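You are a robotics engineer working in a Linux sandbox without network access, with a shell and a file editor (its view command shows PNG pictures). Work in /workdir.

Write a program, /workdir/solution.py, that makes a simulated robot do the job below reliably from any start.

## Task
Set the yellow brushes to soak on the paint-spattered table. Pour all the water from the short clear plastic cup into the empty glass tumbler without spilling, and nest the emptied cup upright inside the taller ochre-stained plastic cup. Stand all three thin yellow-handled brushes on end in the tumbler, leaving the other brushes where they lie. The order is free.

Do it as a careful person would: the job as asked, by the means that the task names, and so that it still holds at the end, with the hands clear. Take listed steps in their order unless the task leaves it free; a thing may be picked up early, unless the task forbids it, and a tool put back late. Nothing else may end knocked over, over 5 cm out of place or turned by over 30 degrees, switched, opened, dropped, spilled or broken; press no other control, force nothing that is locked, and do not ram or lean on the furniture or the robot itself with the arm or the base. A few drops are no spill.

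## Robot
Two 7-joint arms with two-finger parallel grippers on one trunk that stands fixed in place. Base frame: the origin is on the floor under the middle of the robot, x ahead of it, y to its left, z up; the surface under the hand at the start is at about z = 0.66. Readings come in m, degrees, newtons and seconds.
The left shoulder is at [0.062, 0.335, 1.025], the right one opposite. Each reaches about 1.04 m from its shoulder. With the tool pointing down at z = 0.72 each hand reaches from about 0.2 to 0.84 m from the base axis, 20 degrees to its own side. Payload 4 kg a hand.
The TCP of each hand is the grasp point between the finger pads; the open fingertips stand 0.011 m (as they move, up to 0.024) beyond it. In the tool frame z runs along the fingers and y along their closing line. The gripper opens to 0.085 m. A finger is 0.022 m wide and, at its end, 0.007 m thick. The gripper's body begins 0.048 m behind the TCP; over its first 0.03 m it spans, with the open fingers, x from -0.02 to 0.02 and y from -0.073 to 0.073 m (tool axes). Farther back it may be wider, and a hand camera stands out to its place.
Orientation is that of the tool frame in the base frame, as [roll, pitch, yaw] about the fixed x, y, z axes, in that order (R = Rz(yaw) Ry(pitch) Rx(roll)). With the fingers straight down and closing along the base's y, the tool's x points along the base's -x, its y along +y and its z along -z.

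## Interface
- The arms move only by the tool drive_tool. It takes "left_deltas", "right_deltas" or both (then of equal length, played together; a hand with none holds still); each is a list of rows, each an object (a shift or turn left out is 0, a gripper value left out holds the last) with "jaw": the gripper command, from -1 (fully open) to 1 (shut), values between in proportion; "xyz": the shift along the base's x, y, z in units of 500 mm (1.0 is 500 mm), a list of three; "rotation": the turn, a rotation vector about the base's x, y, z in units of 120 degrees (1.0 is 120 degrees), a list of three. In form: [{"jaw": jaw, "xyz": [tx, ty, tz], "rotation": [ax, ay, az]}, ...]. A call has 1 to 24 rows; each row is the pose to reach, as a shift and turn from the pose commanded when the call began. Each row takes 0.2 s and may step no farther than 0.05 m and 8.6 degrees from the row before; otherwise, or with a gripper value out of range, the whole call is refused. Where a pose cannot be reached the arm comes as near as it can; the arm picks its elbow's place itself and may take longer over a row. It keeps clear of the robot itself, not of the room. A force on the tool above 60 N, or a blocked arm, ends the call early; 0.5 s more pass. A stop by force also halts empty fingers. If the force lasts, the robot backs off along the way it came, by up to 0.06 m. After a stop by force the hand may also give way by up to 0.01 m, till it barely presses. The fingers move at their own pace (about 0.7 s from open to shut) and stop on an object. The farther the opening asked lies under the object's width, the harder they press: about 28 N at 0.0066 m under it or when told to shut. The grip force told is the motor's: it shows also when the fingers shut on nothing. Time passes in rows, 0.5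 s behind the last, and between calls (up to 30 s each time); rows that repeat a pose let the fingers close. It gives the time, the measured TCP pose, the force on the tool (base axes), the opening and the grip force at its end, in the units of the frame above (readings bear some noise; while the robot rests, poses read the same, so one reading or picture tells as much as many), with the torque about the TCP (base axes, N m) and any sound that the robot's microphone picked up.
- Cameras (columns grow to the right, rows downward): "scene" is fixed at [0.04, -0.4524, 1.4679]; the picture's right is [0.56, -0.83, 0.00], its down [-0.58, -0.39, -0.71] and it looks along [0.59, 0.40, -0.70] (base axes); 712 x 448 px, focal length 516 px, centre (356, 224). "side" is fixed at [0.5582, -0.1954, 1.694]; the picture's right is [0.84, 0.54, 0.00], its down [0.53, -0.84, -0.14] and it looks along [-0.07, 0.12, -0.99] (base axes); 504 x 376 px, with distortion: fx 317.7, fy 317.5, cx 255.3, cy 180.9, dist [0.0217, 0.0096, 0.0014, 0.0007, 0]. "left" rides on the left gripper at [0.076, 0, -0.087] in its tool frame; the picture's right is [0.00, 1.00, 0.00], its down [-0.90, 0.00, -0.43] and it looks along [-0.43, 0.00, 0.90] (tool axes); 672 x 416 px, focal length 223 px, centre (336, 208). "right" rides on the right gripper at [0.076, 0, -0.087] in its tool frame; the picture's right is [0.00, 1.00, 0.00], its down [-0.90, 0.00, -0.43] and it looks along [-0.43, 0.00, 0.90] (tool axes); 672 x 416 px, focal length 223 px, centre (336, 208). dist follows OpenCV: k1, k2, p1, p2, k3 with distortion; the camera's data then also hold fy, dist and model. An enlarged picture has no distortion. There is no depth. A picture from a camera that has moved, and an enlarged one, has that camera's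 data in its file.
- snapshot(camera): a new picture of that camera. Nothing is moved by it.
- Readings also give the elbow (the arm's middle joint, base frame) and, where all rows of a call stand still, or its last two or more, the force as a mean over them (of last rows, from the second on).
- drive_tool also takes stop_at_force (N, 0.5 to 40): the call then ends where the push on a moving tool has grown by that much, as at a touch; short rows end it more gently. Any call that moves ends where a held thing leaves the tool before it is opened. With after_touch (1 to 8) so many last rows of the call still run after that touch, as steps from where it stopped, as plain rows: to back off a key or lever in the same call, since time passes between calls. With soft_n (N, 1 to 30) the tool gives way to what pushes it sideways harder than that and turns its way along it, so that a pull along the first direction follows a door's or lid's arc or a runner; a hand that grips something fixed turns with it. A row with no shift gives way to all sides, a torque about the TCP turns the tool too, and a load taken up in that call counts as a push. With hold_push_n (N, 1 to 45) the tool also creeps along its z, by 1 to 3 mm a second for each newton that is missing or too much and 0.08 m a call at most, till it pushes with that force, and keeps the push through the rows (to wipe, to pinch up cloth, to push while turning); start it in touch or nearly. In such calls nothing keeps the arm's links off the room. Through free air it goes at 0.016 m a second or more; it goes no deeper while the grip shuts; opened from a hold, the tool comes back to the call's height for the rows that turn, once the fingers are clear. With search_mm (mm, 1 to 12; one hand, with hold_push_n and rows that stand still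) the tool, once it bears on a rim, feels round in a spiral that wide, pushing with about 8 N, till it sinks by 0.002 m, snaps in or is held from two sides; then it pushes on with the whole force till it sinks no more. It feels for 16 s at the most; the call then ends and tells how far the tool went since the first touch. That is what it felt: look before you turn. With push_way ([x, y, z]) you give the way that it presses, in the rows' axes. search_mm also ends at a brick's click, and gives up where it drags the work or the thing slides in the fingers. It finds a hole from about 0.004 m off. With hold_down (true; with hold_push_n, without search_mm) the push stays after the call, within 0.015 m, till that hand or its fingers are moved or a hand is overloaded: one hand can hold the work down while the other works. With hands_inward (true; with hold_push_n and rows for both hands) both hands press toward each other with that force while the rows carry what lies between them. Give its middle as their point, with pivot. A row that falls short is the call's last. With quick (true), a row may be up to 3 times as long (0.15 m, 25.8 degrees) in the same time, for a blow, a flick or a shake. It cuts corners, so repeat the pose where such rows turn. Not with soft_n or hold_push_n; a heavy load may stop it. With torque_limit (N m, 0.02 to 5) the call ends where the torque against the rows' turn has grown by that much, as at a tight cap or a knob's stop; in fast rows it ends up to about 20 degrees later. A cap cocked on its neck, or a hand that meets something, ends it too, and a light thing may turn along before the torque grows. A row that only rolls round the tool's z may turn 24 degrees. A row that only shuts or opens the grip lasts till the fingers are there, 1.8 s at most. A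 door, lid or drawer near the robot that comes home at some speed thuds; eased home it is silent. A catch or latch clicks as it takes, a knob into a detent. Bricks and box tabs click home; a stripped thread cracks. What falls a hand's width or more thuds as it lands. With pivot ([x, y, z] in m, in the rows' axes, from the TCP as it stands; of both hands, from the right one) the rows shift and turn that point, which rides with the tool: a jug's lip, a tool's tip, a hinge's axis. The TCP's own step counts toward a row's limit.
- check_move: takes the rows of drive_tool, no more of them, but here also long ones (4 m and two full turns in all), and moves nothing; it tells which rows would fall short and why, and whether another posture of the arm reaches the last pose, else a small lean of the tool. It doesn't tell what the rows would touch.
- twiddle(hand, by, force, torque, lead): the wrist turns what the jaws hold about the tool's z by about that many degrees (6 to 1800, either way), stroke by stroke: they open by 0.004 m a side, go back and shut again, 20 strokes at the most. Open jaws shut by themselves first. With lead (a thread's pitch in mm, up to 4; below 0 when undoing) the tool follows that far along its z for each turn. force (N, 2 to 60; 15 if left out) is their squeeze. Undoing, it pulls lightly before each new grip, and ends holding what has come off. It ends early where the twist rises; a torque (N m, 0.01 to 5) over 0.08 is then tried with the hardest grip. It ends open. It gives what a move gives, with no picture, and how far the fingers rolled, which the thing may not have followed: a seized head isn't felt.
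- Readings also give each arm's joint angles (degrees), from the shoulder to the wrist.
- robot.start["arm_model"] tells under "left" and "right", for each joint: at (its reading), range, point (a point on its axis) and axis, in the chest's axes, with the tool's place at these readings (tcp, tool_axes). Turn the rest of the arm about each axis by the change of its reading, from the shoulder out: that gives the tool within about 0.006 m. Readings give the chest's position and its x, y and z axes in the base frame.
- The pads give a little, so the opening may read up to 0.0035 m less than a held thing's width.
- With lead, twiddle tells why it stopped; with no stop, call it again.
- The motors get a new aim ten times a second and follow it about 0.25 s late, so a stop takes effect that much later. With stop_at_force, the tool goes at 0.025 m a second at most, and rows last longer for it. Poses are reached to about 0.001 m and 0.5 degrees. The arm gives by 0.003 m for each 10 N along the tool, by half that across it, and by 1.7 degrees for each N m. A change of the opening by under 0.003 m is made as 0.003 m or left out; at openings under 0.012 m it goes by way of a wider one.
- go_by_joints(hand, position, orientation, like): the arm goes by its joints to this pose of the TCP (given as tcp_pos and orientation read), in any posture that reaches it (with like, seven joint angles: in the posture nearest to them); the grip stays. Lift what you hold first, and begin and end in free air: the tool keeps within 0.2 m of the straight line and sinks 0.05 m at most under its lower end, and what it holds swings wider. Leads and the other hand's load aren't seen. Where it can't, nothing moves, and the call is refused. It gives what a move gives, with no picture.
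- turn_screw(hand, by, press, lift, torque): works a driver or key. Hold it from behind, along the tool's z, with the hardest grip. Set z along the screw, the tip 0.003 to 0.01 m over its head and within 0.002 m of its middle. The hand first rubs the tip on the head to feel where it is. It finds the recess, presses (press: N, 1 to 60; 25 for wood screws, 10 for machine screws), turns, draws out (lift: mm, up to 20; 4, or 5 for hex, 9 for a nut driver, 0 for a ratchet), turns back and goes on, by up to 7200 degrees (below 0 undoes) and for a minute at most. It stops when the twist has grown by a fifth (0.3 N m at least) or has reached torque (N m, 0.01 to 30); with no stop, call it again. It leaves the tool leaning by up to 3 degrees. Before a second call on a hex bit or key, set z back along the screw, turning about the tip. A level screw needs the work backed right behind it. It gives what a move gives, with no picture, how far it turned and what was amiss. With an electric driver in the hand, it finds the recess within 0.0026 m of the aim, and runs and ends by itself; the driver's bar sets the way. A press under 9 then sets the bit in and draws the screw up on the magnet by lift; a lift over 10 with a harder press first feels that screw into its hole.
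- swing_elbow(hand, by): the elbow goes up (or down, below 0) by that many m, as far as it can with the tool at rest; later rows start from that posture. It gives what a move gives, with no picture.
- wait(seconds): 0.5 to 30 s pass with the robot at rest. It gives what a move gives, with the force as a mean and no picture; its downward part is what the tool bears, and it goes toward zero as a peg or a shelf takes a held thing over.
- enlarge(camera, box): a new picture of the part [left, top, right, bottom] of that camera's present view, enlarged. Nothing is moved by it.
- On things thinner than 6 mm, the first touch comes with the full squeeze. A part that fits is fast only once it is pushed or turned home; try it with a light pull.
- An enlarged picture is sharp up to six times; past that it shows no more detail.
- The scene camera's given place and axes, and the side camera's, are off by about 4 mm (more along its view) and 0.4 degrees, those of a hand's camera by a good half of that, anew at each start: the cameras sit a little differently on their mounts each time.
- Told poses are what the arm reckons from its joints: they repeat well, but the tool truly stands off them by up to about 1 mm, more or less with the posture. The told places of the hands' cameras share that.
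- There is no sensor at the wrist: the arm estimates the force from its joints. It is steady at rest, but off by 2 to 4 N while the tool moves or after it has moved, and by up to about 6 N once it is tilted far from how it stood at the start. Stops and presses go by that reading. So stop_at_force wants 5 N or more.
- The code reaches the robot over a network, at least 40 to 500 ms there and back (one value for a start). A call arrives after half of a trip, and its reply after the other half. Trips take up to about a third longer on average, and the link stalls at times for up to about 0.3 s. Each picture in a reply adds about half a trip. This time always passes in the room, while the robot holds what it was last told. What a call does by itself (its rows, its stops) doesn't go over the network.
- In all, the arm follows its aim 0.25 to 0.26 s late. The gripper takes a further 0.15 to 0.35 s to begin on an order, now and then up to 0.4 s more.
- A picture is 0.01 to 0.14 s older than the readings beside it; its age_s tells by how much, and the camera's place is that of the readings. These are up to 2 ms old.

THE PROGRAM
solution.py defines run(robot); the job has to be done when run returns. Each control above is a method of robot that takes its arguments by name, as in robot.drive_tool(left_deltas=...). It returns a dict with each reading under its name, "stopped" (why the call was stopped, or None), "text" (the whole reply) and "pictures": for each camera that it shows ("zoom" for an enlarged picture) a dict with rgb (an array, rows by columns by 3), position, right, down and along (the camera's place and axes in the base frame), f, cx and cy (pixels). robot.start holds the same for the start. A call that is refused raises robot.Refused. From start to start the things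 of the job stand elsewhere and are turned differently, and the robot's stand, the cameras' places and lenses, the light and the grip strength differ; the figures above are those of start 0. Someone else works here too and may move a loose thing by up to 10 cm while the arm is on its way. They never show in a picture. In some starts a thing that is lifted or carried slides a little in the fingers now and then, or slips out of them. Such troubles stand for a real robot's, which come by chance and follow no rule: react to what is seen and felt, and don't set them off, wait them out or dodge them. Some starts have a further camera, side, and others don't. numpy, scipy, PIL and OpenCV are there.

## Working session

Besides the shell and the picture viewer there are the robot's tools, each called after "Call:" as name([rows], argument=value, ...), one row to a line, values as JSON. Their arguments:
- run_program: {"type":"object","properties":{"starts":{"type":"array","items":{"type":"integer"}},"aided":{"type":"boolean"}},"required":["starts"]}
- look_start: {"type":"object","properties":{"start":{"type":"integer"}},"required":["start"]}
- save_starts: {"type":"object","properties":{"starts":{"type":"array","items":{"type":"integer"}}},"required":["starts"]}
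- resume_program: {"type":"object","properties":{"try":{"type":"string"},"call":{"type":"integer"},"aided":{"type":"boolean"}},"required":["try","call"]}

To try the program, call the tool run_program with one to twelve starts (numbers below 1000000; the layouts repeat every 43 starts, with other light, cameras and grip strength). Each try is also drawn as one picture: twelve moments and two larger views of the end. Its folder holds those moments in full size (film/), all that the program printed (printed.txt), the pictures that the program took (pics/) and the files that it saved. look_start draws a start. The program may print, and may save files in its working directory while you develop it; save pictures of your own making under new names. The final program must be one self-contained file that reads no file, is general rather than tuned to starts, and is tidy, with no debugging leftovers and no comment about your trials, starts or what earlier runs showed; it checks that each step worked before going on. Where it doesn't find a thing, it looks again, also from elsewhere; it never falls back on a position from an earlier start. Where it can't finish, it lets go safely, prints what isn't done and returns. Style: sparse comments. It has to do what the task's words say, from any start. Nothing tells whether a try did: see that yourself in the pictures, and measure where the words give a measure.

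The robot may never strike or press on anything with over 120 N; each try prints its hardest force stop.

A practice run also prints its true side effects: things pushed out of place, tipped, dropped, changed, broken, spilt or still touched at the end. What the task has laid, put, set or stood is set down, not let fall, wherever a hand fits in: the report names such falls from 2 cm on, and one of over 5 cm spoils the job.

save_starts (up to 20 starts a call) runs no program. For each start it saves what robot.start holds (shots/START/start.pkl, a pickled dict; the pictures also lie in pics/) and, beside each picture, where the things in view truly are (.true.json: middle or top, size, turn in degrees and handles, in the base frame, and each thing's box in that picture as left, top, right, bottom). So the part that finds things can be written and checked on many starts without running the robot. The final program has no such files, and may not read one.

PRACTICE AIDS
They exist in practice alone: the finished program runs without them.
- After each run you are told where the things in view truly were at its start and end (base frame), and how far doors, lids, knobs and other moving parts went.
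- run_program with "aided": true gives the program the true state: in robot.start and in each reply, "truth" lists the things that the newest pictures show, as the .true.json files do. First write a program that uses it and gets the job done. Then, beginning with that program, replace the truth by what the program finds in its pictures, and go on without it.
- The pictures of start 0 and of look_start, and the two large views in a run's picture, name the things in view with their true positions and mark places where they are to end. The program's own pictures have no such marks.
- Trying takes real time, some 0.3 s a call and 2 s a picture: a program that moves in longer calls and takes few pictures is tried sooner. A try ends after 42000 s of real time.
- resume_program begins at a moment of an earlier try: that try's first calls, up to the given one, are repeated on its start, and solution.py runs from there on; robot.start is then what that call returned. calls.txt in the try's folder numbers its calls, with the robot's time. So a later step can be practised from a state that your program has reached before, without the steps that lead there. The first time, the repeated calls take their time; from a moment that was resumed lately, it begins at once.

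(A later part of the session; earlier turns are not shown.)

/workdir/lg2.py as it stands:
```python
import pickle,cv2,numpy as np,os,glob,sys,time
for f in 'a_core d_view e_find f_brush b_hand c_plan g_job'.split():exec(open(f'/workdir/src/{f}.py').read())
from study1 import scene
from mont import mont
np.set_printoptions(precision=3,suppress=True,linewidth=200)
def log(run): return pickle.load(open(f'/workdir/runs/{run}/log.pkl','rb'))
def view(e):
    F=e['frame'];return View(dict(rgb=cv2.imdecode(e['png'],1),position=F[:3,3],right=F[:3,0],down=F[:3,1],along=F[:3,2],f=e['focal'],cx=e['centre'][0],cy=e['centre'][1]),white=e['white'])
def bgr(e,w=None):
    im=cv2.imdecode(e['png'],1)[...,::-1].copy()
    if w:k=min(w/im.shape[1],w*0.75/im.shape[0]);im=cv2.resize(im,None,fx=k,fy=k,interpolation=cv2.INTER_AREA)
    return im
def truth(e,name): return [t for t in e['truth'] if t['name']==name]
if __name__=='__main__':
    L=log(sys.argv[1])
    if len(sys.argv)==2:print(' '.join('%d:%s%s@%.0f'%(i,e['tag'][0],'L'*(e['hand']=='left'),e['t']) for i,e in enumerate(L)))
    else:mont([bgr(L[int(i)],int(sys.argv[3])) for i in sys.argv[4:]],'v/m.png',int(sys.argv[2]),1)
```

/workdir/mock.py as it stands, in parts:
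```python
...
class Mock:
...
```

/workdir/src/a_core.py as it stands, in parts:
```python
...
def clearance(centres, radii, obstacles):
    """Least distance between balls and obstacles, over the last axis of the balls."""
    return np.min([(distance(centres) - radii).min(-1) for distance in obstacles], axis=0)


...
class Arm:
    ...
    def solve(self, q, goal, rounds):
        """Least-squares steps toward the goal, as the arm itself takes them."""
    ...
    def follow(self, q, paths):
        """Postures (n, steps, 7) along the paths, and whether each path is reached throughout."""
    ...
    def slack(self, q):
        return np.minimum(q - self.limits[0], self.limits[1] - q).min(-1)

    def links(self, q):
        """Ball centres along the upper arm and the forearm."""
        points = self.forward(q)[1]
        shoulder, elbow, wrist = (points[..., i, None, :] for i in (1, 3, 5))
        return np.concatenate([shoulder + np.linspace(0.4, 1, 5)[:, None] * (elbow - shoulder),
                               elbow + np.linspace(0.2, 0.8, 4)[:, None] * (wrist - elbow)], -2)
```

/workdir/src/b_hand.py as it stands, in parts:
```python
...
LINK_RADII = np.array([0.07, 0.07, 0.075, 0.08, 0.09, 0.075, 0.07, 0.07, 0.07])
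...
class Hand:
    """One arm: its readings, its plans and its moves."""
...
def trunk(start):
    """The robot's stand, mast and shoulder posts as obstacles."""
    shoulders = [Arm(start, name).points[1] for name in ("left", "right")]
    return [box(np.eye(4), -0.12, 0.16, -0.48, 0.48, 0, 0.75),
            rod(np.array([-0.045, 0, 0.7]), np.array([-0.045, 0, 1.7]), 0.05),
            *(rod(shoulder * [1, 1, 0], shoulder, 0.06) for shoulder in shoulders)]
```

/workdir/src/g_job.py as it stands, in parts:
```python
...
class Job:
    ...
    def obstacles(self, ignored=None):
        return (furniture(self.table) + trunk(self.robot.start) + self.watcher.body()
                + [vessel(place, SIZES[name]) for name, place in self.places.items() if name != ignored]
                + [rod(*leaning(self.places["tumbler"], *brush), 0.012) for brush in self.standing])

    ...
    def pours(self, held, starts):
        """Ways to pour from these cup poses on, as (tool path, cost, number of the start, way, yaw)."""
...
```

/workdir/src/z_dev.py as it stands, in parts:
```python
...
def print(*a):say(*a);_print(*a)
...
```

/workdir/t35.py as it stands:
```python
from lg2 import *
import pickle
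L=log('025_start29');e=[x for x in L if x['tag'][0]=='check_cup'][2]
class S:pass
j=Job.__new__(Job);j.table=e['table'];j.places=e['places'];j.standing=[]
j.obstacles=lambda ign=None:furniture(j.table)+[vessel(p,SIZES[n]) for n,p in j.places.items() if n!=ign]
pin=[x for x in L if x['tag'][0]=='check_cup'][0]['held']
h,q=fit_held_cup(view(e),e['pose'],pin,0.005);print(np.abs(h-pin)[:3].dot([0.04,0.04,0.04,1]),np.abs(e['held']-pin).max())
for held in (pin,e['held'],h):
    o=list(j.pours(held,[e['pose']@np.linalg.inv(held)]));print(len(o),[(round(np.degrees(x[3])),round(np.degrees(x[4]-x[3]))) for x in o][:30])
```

```bash
cd /workdir && grep -n "" runs/025_start29/calls.txt | sed -n 48,62p | cut -c1-160; cat >> t35.py <<'E'
import mock
m=mock.Mock(29,globals());hand=Hand(m,'right');w=Hand(m,'left')
q0=np.radians([16, 38, -21, 132, -69, -37, -162.])
print(np.degrees(hand.arm.limits))
q=hand.arm.solve(q0[None],[x for x in L if x['tag'][0]=='check_cup'][0]['pose'][None],10);q=hand.arm.solve(q,e['pose'][None],10);print(np.degrees(q))
o=list(j.pours(pin,[e['pose']@np.linalg.inv(pin)]));P=np.array([x[0] for x in o])
Q,ok=hand.arm.follow(np.tile(q,(len(P),1)),P)
obs=j.obstacles()+trunk(m.start)
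for x,qq,k in zip(o,Q,ok):
    s=hand.arm.slack(qq).min();f=clearance(hand.arm.links(qq),LINK_RADII,obs).min()
    if s>-0.2 and f>-0.03:print(round(np.degrees(x[3])),round(np.degrees(x[4]-x[3])),k,'%.2f %.3f %.2f'%(s,f,x[1]),np.degrees(qq[-1]).round())
E
python3 t35.py | tail -n +5; grep post_watcher runs/025_start29/say.txt
```

```text
48:48 88.6 s enlarge
49:49 88.8 s enlarge
50:50 90.7 s drive_tool
51:51 90.8 s enlarge
52:52 91.1 s enlarge
53:53 91.3 s enlarge
54:54 93.4 s drive_tool
55:55 94.8 s drive_tool
56:56 94.9 s enlarge
57:57 96.7 s drive_tool
58:58 96.8 s enlarge
59:59 100.0 s drive_tool
60:60 100.1 s enlarge
61:61 103.6 s drive_tool
62:62 104.8 s drive_tool
[[-175. -126. -175.    2. -175. -117. -175.]
 [ 175.  126.  175.  145.  175.  117.  175.]]
[[  22.093   29.295  -12.716  126.115  -90.109  -28.145 -139.818]]
90 165 True 0.05 0.039 -0.33 [  66.   90.    7.   69. -113. -114.  -71.]
90 180 True 0.18 0.039 -0.32 [  68.   86.   12.   70. -120. -106.  -54.]
90 210 True 0.04 -0.000 -0.22 [  85.   96.   67.   64.    6.   86. -171.]
105 165 True 0.21 0.019 -0.28 [  74.   88.   14.   86. -112. -100.  -83.]
105 180 True 0.23 0.017 -0.27 [  85.   86.   30.   88. -125.  -82.  -60.]
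105 225 True -0.13 0.037 -0.17 [  80.   80.   37.   75.   35.   79. -180.]
105 240 True -0.02 0.024 -0.06 [  65.   76.   15.   66.   48.   95. -173.]
120 165 True 0.21 -0.013 -0.23 [  79.   89.   15.  100. -103.  -94.  -99.]
135 165 True 0.13 -0.022 -0.18 [  73.   91.    8.  112.  -89. -104. -118.]
135 180 True 0.15 0.003 -0.17 [  87.   87.   22.  116.  -94.  -79. -101.]
150 180 True 0.04 0.010 -0.12 [  66.   89.    5.  126.  -73. -112. -118.]
150 195 True 0.08 -0.012 -0.12 [  89.   87.   27.  129.  -77.  -74. -107.]
255 285 True 0.10 0.015 -0.22 [  -7.   76.    1.  133. -112.   94. -142.]
20 begin left ['post_watcher'] 171 cost 3.60 (min 3.60) [-119, 26, -147, 107, -9, 61, -111] 0.6s
```

```bash
cd /workdir && ls && cat dev.sh && wc -l src/*.py solution.py
```

```text
__pycache__
bd.py
dbg.py
dev.sh
ed.py
ev.py
geo.py
kin.py
lg.py
lg2.py
mk.sh
mock.py
mont.py
mv.py
ov.py
pics
runs
shots
show.py
sim.py
sm.py
solution.py
src
src_bak1
start0
study1.py
study2.py
study3.py
t1.py
t10.py
t11.py
t12.py
t13.py
t14.py
t15.py
t16.py
t17.py
t18.py
t19.py
t2.py
t20.py
t21.py
t22.py
t23.py
t24.py
t25.py
t26.py
t27.py
t28.py
t29.py
t3.py
t30.py
t31.py
t32.py
t33.py
t34.py
t35.py
t4.py
t5.py
t6.py
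t7.py
t8.py
t9.py
tab.py
v
#!/bin/bash
cd /workdir; ./mk.sh a_core.py d_view.py e_find.py f_brush.py b_hand.py c_plan.py g_job.py "$@"
   243 src/a_core.py
   202 src/b_hand.py
    60 src/c_plan.py
   163 src/d_view.py
    35 src/devlib.py
    78 src/e_find.py
   113 src/f_brush.py
   470 src/g_job.py
    63 src/x1.py
   181 src/x2.py
    10 src/x3.py
    72 src/z_dev.py
    22 src/z_test.py
  1401 solution.py
  3113 total
```

```bash
cd /workdir && cat src/g_job.py
```

```text
# ---------------------------------------------------------------- the job

SIZES = {"cup": CUP, "tumbler": GLASS, "ochre cup": OCHRE}
RATERS = {"cup": (rim_rater, 0.36), "tumbler": (tumbler_rater, 0.7), "ochre cup": (rim_rater, 0.36)}
# Camera places, each with its target, in the table's frame.
OVERHEAD = [((0.17, -0.15, 1.11), (0.18, -0.15, TABLE_Z)), ((0.22, -0.08, 1.09), (0.2, -0.04, TABLE_Z)),
            ((0.1, -0.15, 1.09), (0.06, -0.15, TABLE_Z)), ((0.17, -0.2, 1.07), (0.2, -0.27, TABLE_Z))]
ASLANT = [(eye, (0.32, -0.18, 0.7)) for eye in ((0.08, -0.14, 0.98), (0.2, 0.03, 0.98), (0.12, -0.24, 1.0))]
TOPS = [(eye, (0.33, -0.15, 0.8)) for eye in ((0.24, -0.15, 1.15), (0.2, -0.08, 1.1), (0.18, -0.22, 1.1))]
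SHELF = [(eye, (0.21, -0.4, 0.8)) for eye in ((0.18, -0.27, 1.08), (0.13, -0.29, 1.05), (0.24, -0.25, 1.05))]


class Job:
    """One hand does the work, and the other one watches the table."""

    def __init__(self, robot):
        self.robot = robot
        self.hand, self.watcher = Hand(robot, "right"), Hand(robot, "left")
        self.table = None
        self.places = {}  # feet of the vessels that stand
        self.standing = []  # (way, length) of the brushes in the tumbler
        self.doubted = []  # tips of the brushes that seemed to have been moved
        self.repeats = 0  # how often the present step has failed again
        self.held = None  # the tool's pose in the frame of what it holds
        self.pinched = None  # that pose as the cup was taken
        self.trail = []  # tool poses on the way that the held thing came
        self.first_opening = self.sunk = 0.0
        self.poured = self.nested = self.soaking = False

    # ------------------------------------------------------------ seeing

    def at(self, *points):
        return carry(self.table, np.array(points, float))

    def block(self, xs, ys, zs):
        return self.at(*itertools.product(xs, ys, zs))

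    def across(self, degrees):
        """Angles in the base frame, from angles to the table's front edge."""
        return np.arctan2(self.table[1, 0], self.table[0, 0]) + np.radians(degrees)

    def obstacles(self, ignored=None):
        return (furniture(self.table) + trunk(self.robot.start) + self.watcher.body()
                + [vessel(place, SIZES[name]) for name, place in self.places.items() if name != ignored]
                + [rod(*leaning(self.places["tumbler"], *brush), 0.012) for brush in self.standing])

    def viewpoints(self, places):
        """Takes the hand's camera to each of the places that it can reach, in another order after each setback."""
        for eye, target in np.roll(places, -self.repeats, 0):
            try:
                self.hand.gaze(self.at(eye), [0], self.at(target)[0], self.obstacles())
            except Failed:
                continue
            yield

    def find_table(self):
        hands = self.watcher, self.hand
        views = [hand.plain for hand in hands]
        for shift in ((0, 0, 0.1), (-0.1, 0, 0), (0.2, 0, 0), None):
            table = find_table(views)
            if table is not None:
                self.table = trim_table(views, table)
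                return
            if shift is not None:
                for hand in hands:
                    hand.move(shifted(hand.pose, shift))
                views = [View(self.robot.snapshot(camera=hand.name)["pictures"][hand.name]) for hand in hands]
        raise Failed("the table wasn't found")

    def post_watcher(self):
        target = self.at((0.31, -0.17, 0.8))[0]
        shoulders = [np.linalg.norm(hand.arm.points[1] - target) for hand in (self.hand, self.watcher)]
        if shoulders[0] > shoulders[1] + 0.12:
            self.hand, self.watcher = self.watcher, self.hand
        best = -110 if self.watcher.name == "left" else -20
        angles = np.array(list(itertools.product(range(best - 20, best + 21, 10), range(45, 66, 5))))
        eyes = np.array([target - 0.6 * aim(self.across(a), np.radians(b))[:, 2] for a, b in angles])
        costs = 0.02 * np.abs(angles[:, 0] - best) + 0.08 * angles[:, 1]
        self.watcher.gaze(eyes, costs, target, furniture(self.table) + trunk(self.robot.start) + self.hand.body())
        self.robot.wait(seconds=1)

    def settle_cameras(self):
        """Looks at the spatter from several sides, to learn each camera's true mount and colour cast."""
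        hand = self.hand
        top = self.block((0, 0.38), (-0.33, 0), [TABLE_Z])
        views, cameras = [self.watcher.look(top), self.watcher.plain, hand.plain], [0, 0, 1]
        for places in (ASLANT, OVERHEAD):
            for _ in itertools.islice(self.viewpoints(places), 1):
                views.append(hand.look(top, 2))
        route = hand.route(hand.q - np.eye(7)[6] * np.copysign(2.6, hand.q[6]), self.obstacles())
        if route is not None and hand.travel(route):
            views.append(hand.look(top, 2))
        cameras += [1] * (len(views) - len(cameras))
        mounts = calibrate(views, cameras, self.table)
        if mounts is None:
            raise Failed("the table's spatter wasn't seen")
        for view, camera in zip(views, cameras):
            view.frame = view.frame @ mounts[camera]
        self.table = trim_table(views[3:], self.table)
        patch = grid(self.table, np.arange(0.02, 0.28, 0.002), np.arange(-0.28, -0.02, 0.002), TABLE_Z)
        for each, mount, view in zip((self.watcher, hand), mounts, (views[0], views[-1])):
            each.mount, each.white = mount, view.sample(view.rgb, patch)[view.sees(patch)].mean(0)

    def raters(self, name, near, reach, hands):
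        size = SIZES[name]
        span = np.vstack([near + circle(reach + size[1], 12) + z * UP for z in (0, size[2])])
        return [RATERS[name][0](hand.look(span, 4 if hand is self.watcher else 2), near, size) for hand in hands]

    def vacant(self, name, places):
        """Those of the places at which no other vessel stands."""
        for other, place in self.places.items():
            if other != name:
                places = places[np.linalg.norm(places - place, axis=1) > 0.06]
        return places

    def locate(self, name):
        shelved = name == "ochre cup"
        near = self.at((0.21, -0.4, OCHRE_RIM_Z - OCHRE[2]) if shelved else (0.3, -0.18, TABLE_Z))[0]
        hands = [self.hand] if shelved else [self.hand, self.watcher]
        for _ in self.viewpoints(SHELF if shelved else ASLANT):
            place, rating = best_place(self.raters(name, near, 0.13, hands), self.vacant(name, around(near, 0.15)))
            if rating > RATERS[name][1]:
                self.places[name] = place
                return place
        raise Failed(f"the {name} wasn't found")

    def has_moved(self, name, hands):
        """Looks whether the vessel is plainly somewhere else by now, and notes where."""
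        old = self.places[name]
        raters = self.raters(name, old, 0.1, hands)
        _, still = best_place(raters, around(old, 0.004))
        place, rating = best_place(raters, self.vacant(name, around(old, 0.11)))
        if rating > max(still + 0.12, RATERS[name][1]):
            self.places[name] = place
        return self.places[name] is not old

    # ------------------------------------------------------------ holding

    def advance(self, poses, **settings):
        self.hand.move(poses, **settings)
        self.trail.extend(poses)

    def let_go(self):
        self.hand.grip(BRUSH_OPENING)
        self.hand.load, self.held, self.trail, self.sunk = NO_BALLS, None, [], 0.0

    def put_back(self):
        """Takes what the hand holds back the way it came, sets it down and draws away."""
        hand, back = self.hand, np.array(self.trail[::-1])
        if not self.trail:
            return
        if hand.opening > 0.0015:
            if np.abs(back[0] - hand.pose).max() > 0.1:
                hand.begin([(back, 0)], self.obstacles())
            down = shifted(back[-1], self.sunk * UP)
            hand.move([p for p in back if p[2, 3] > down[2, 3] + 0.005] + [shifted(down, 0.005 * UP)], step=0.015)
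            hand.drive(down, step=0.005, stop_at_force=6)
        self.let_go()
        hand.move(shifted(hand.pose, -0.06 * hand.pose[:3, 2]), step=0.015)

    def give_up(self):
        """Where the way back is barred: lowers the held thing where it was taken, till it touches, and lets go."""
        hand, origin = self.hand, self.trail[0]
        hand.drive(shifted(origin, (hand.pose - origin)[2, 3] * UP), step=0.015)
        hand.drive(origin, step=0.005, stop_at_force=8)
        self.let_go()
        hand.drive(shifted(hand.pose, -0.06 * hand.pose[:3, 2]), step=0.015)

    def persist(self, step, tries):
        for failures in range(tries):
            self.repeats = max(0, failures - 1)
            try:
                return step()
            except Failed as failure:
                self.put_back()
                if failures + 1 == tries:
                    raise
                print("Trying again:", failure)

    # ------------------------------------------------------------ the cup

    def cup_room(self, cups, held, obstacles):
        """Least clearance of the hand and the cup on each path of cup poses."""
        return np.minimum(swept(cups @ held, hand_balls(0.008), obstacles),
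                          swept(cups, vessel_balls(CUP), obstacles) + 0.003).min(-1)

    def pours(self, held, starts):
        """Ways to pour from these cup poses on, as (tool path, cost, number of the start, way, yaw)."""
        obstacles = self.obstacles("cup")
        angles = np.array([(way, way + side) for way in self.across(range(0, 360, 15))
                           for side in np.radians(range(75, 286, 15))])
        tips = np.array([pouring(self.places["tumbler"], *pair, np.linspace(0, LAST_TILT, 9)) for pair in angles])
        free = self.cup_room(tips, held, obstacles)
        angles, tips, free = (values[free > 0.008] for values in (angles, tips, free))
        for number, start in enumerate(starts if len(tips) else []):
            transits = np.array([line(start, cups[0], 5) for cups in tips])
            room = np.minimum(free, self.cup_room(transits, held, obstacles))
            turns = np.linalg.norm(gap(start, tips[:, 0])[1], axis=1)
            for k in np.nonzero((room > 0.003) & (turns < 2.8))[0]:
                path = np.concatenate([transits[k], tips[k, 1:]]) @ held
                yield path, 0.2 * turns[k] - 40 * min(room[k], 0.02), number, *angles[k]

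    def lifts(self, foot):
        """Places that the cup's foot passes as it rises clear of the tumbler and the card."""
        rise = foot + 0.025 * UP
        tops = foot + self.block((0, -0.02, 0.02), (0.03, 0.015, 0), [0.115]) - self.table[:3, 3]
        ways = np.array([[*np.linspace(foot, rise, 4)[1:], *np.linspace(rise, top, 4)[1:]] for top in tops])
        free = swept(pose(ways, np.eye(3)), vessel_balls(CUP), self.obstacles("cup")[1:]).min(1)
        return ways[np.argmax(np.minimum(free, 0.012))]

    def pick_cup(self):
        hand, foot = self.hand, self.locate("cup")
        obstacles = self.obstacles("cup")
        cups = pose(np.vstack([foot, self.lifts(foot)]), turn(UP, self.across(np.arange(0, 360, 7.5)))[:, None])
        options = []
        for held in map(pinch, np.radians([-32, 32])):
            down = cups[:, :1] @ np.array([shifted(held, -back * held[:3, 2]) for back in (0.08, 0.046, 0)])
            up = cups[:, 1:] @ held
            free = np.minimum(swept(down, hand_balls(CUP_OPENING), obstacles).min(1),
                              swept(up, hand_balls(0.008), obstacles).min(1))
            usable = np.nonzero(free > 0.004)[0]
            for path, cost, number, _, _ in self.pours(held, cups[usable, -1]):
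                k = usable[number]
                options.append((np.concatenate([down[k], up[k], path]), cost - 40 * min(free[k], 0.02), held))
        hand.grip(CUP_OPENING)
        path, _, held = hand.begin(options, self.obstacles())
        for k in (1, 2):
            _, rating = best_place(self.raters("cup", foot, 0.01, [hand]), around(foot, 0.004))
            if rating < 0.25 or self.has_moved("tumbler", [self.watcher]) or hand.drive(path[k], step=0.015):
                hand.move(path[0])
                raise Failed("the cup or the tumbler isn't where it was")
        self.pinched = self.held = held
        self.trail = [path[2]]
        del self.places["cup"]
        hand.shut()
        self.first_opening = hand.opening
        self.check_cup()
        for part in (path[3:6], path[6:9]):
            self.advance(part, step=0.012)
            self.check_cup()

    def check_cup(self):
        """Sees how the cup sits in the fingers. It may have slid a little, but mustn't hang by its bead."""
        hand = self.hand
        if hand.opening < 0.0015:
            raise Failed("the cup isn't in the fingers")
        rim = carry(hand.pose @ np.linalg.inv(self.pinched), circle(CUP[1] + 0.012, 12) + CUP[2] * UP)
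        # The pads close up as the bead slides toward their ends.
        slide = 0.005 + 4 * max(0, self.first_opening - hand.opening)
        held, rating = fit_held_cup(hand.look(rim, 2), hand.pose, self.pinched, slide)
        if rating > 0.33 and np.abs(held - self.held)[:3].dot([0.04, 0.04, 0.04, 1]).max() > 0.005:
            self.held = held
        hand.load = moved(np.linalg.inv(self.held), vessel_balls(CUP))
        hanging = hand.opening < 0.0042
        self.sunk = PINCH_DEPTH - 0.005 if hanging else max(0, fingertips(self.held) - fingertips(self.pinched))
        if self.sunk > (0.019 if self.poured else 0.013) or rating < 0.22:
            raise Failed("the cup has slipped")

    def bring_cup_over(self):
        hand = self.hand
        while True:
            options = list(self.pours(self.held, [hand.pose @ np.linalg.inv(self.held)]))
            path, _, _, way, yaw = hand.choose(options, self.obstacles())
            self.advance(path[:5], step=0.015)
            self.check_cup()
            if not self.has_moved("tumbler", [self.watcher]):
                return pouring(self.places["tumbler"], way, yaw, np.linspace(0, LAST_TILT, 29))

    def pour(self):
        hand, cups, reached = self.hand, self.bring_cup_over(), 0
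        try:
            for stage in range(7, len(cups), 7):
                hand.move(cups[reached + 1:stage + 1] @ self.held, spin=3)
                reached = stage
                self.check_cup()
            if (hand.pose @ np.linalg.inv(self.held))[2, 2] > np.cos(LAST_TILT - 0.2):
                raise Failed("the cup didn't tip far enough")
            self.robot.wait(seconds=1.5)
            self.poured = True
        finally:
            hand.move(cups[reached::-1] @ self.held)

    def nest(self):
        hand = self.hand
        self.check_cup()

        def way_in(yaw):
            mouth = self.places["ochre cup"] + OCHRE[2] * UP
            return nesting(mouth, self.across(90), yaw, fingertips(self.held) - 0.0055)

        obstacles, options = self.obstacles("ochre cup"), []
        for yaw in np.radians(range(0, 360, 5)):
            cups = way_in(yaw)
            free = min(swept(cups @ self.held, hand_balls(0.006), obstacles).min(),
                       swept(cups, vessel_balls(CUP), obstacles).min() + 0.004)
            if free > 0:
                options.append((cups @ self.held, -200 * min(free, 0.02), yaw))
        _, _, yaw = hand.begin(options, self.obstacles())
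        self.check_cup()
        if self.has_moved("ochre cup", [hand, self.watcher]):
            return self.nest()
        try:
            for part, step in ((slice(0, 3), 0.02), (slice(2, 5), 0.008), (slice(5, None), 0.008)):
                hand.move(way_in(yaw)[part] @ self.held, step=step, spin=3)
                if part.stop:
                    self.check_cup()
        except Failed:
            hand.move(way_in(yaw)[2::-1] @ self.held, step=0.015)
            raise
        self.let_go()
        clear = shifted(hand.pose, -0.04 * hand.pose[:3, 2])
        hand.move([clear, shifted(clear, 0.06 * self.table[:3, 1] - 0.02 * clear[:3, 2])], step=0.02)

    def sees_nested(self):
        """Whether the short cup's rim lies level, just inside the ochre cup's."""
        flush = self.places["ochre cup"] + (OCHRE[2] - CUP[2]) * UP
        places = np.concatenate([around(flush - below * UP, 0.024) for below in np.arange(-0.004, 0.018, 0.002)])
        for _ in self.viewpoints(SHELF):
            if best_place(self.raters("cup", places.mean(0), 0.03, [self.hand]), places)[1] > 0.4:
                return True
        return False

    def empty_and_nest(self):
        self.pick_cup()
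        if not self.poured:
            self.pour()
        self.nest()

    def do_cup(self):
        self.persist(self.empty_and_nest, 6)
        self.nested = self.sees_nested()

    # ------------------------------------------------------------ the brushes

    def survey(self):
        """The yellow brushes that two views show lying on the table. Notes when all stand in the tumbler."""
        top = self.block((-0.02, 0.4), (-0.33, 0.02), [TABLE_Z])
        views = []
        for _ in self.viewpoints(OVERHEAD):
            self.has_moved("tumbler", [self.watcher])
            views += [self.watcher.look(top), self.hand.look(top)]
            lying = [(frame, length) for frame, length in find_brushes(views[-1], self.table)
                     if any(trace_handle(view, frame, HEAD, length)[1] > 0.45 for view in views[:-1])
                     and not (self.standing and rises_from(self.places["tumbler"], views[-1], frame, length))]
            self.soaking = not lying and len(self.standing) >= BRUSHES and self.sees_standing()
            if lying or self.soaking:
                return lying
        self.soaking = len(self.standing) < BRUSHES and self.sees_standing()
        return []

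    def sees_standing(self):
        tumbler = self.places["tumbler"]
        span = np.vstack([tumbler + circle(0.06, 8) + z * UP for z in (0.1, 0.16)])
        return any(count_standing(self.hand.look(span), self.watcher.look(span), tumbler) >= BRUSHES
                   for _ in self.viewpoints(TOPS))

    def confirm_brush(self, frame, reach, end):
        """The brush's frame as the hand sees it from close above, or None if it seems to have been moved.
        Yellow paint can mask a handle's end, so that doesn't count against a brush found twice in one place."""
        view = self.hand.look(np.vstack([carry(frame, circle(0.02, 4) + (x, 0, 0)) for x in (reach, end)]), 2)
        way = np.sign(end - reach)
        traced, rating = trace_handle(view, frame, *sorted((reach - 0.03 * way, end - 0.005 * way)))
        ends_there = abs(handle_ends(view, traced, reach)[int(way > 0)] - end) < 0.02
        if rating > 0.55 and (ends_there or any(np.linalg.norm(frame[:3, 3] - tip) < 0.01 for tip in self.doubted)):
            return traced
        self.doubted.append(frame[:3, 3])
        return None

    def brush_grasps(self, lying):
        """Ways to take one of the brushes, as (tool path, cost, brush, grasp, reach, end of the handle in view)."""
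        obstacles, fingers = self.obstacles()[1:], hand_balls(BRUSH_OPENING)
        for brush, slant, facing in itertools.product(lying, np.radians([0, -12, 12, -24]), (1, -1)):
            frame, length = brush
            others = [rod(*brush_ends(*other), BRUSH_RADIUS) for other in lying if other is not brush]
            end = length if facing > 0 else HEAD
            for reach in np.arange(0.11, length - 0.015, 0.015):
                held = brush_grasp(reach, slant, facing)
                path = shifted(np.array([frame @ held] * 4), np.linspace(0.09 * UP, 0, 4))
                free = swept(path, fingers, obstacles).min()
                if abs(end - reach) < 0.097 and free > 0.002:
                    free = min(free, 0.012, swept(path, fingers, obstacles[:1] + others).min())
                    cost = 10 * abs(slant) + 30 * abs(reach - 0.128) - facing - 150 * length
                    cost += 10 * (free < 0) - 100 * free
                    cost += 50 / (1 + len(self.stands(held))) + 8 * self.repeats * self.hand.random.random()
                    yield path, cost, brush, held, reach, end

    def pick_brush(self, lying):
        hand = self.hand
        if abs(hand.opening - BRUSH_OPENING) > 0.003:
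            hand.grip(BRUSH_OPENING)
        path, _, (frame, length), held, reach, end = hand.begin(list(self.brush_grasps(lying)), self.obstacles())
        for height, settings in ((0.008, {"step": 0.02}), (-0.006, {"step": 0.005, "stop_at_force": 5})):
            frame = self.confirm_brush(frame, reach, end)
            if frame is None:
                hand.move(path[0])
                raise Failed("a brush isn't where it was")
            hand.drive(shifted(frame @ held, height * UP), **settings)
        self.held, self.trail = held, [hand.pose]
        hand.load = moved(np.linalg.inv(held), rod_balls([0, 0, 0], [length, 0, 0], 0.008, 12))
        hand.shut()
        self.check_brush()
        self.advance(shifted(hand.pose, 0.09 * UP)[None], step=0.02)
        self.check_brush()
        return length

    def check_brush(self):
        if not 0.0025 < self.hand.opening < 0.0075:
            raise Failed("the fingers don't hold one brush")

    def stands(self, held):
        """Ways to stand the brush in the tumbler and to draw away from it, as (tool path, cost, way)."""
        ways = [way for way in self.across(range(-120, 121, 10))
                if all(abs(way - taken) > np.radians(28) for taken, _ in self.standing)]
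        angles = np.array(list(itertools.product(ways, np.radians([14, 22]), np.radians(range(-60, 61, 20)))))
        paths = np.array([standing(self.places["tumbler"], *row) for row in angles]) @ held
        paths = np.concatenate([paths, shifted(paths[:, -1:], 0.01 * UP - 0.05 * paths[:, -1:, :3, 2])], 1)
        free = swept(paths, hand_balls(BRUSH_OPENING), self.obstacles()).min(1)
        best = self.across(-10), np.radians(14 if self.standing else 22), 0
        costs = np.abs(angles - best) @ [1, 6, 1.5] - 100 * np.minimum(free, 0.015)
        return [(paths[k], costs[k], angles[k, 0]) for k in np.nonzero(free > 0.004)[0]]

    def stand_brush(self, length):
        hand = self.hand
        path, _, way = hand.begin(self.stands(self.held), self.obstacles())
        self.check_brush()
        if self.has_moved("tumbler", [self.watcher]):
            return self.stand_brush(length)
        stop = hand.drive(path[1:5], step=0.015)
        if stop and hand.opening > 0.0025:
            hand.move(path[0], step=0.015)
            raise Failed(stop)
        self.let_go()
        hand.move(shifted(hand.pose, path[5, :3, 3] - path[4, :3, 3]), step=0.015)
        self.standing.append((way, length))

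    def next_brush(self):
        lying = self.survey()
        if lying:
            self.stand_brush(self.pick_brush(lying))
        return bool(lying)

    def do_brushes(self):
        for _ in range(2 * BRUSHES):
            if not self.persist(self.next_brush, 6):
                break

    def prepare(self):
        self.find_table()
        self.post_watcher()
        self.settle_cameras()
        for name in ("ochre cup", "cup", "tumbler"):
            self.locate(name)


def run(robot):
    job = Job(robot)
    for step in (job.prepare, job.do_cup, job.do_brushes):
        try:
            step()
        except (Failed, robot.Refused) as failure:
            print("Stopped:", failure)
            if job.trail:
                job.give_up()
            if step == job.prepare:
                break
    parts = {"pouring the water": job.poured, "nesting the cup": job.nested, "standing the brushes": job.soaking}
    for part, done in parts.items():
        print("Done:" if done else "Not done:", part)
```

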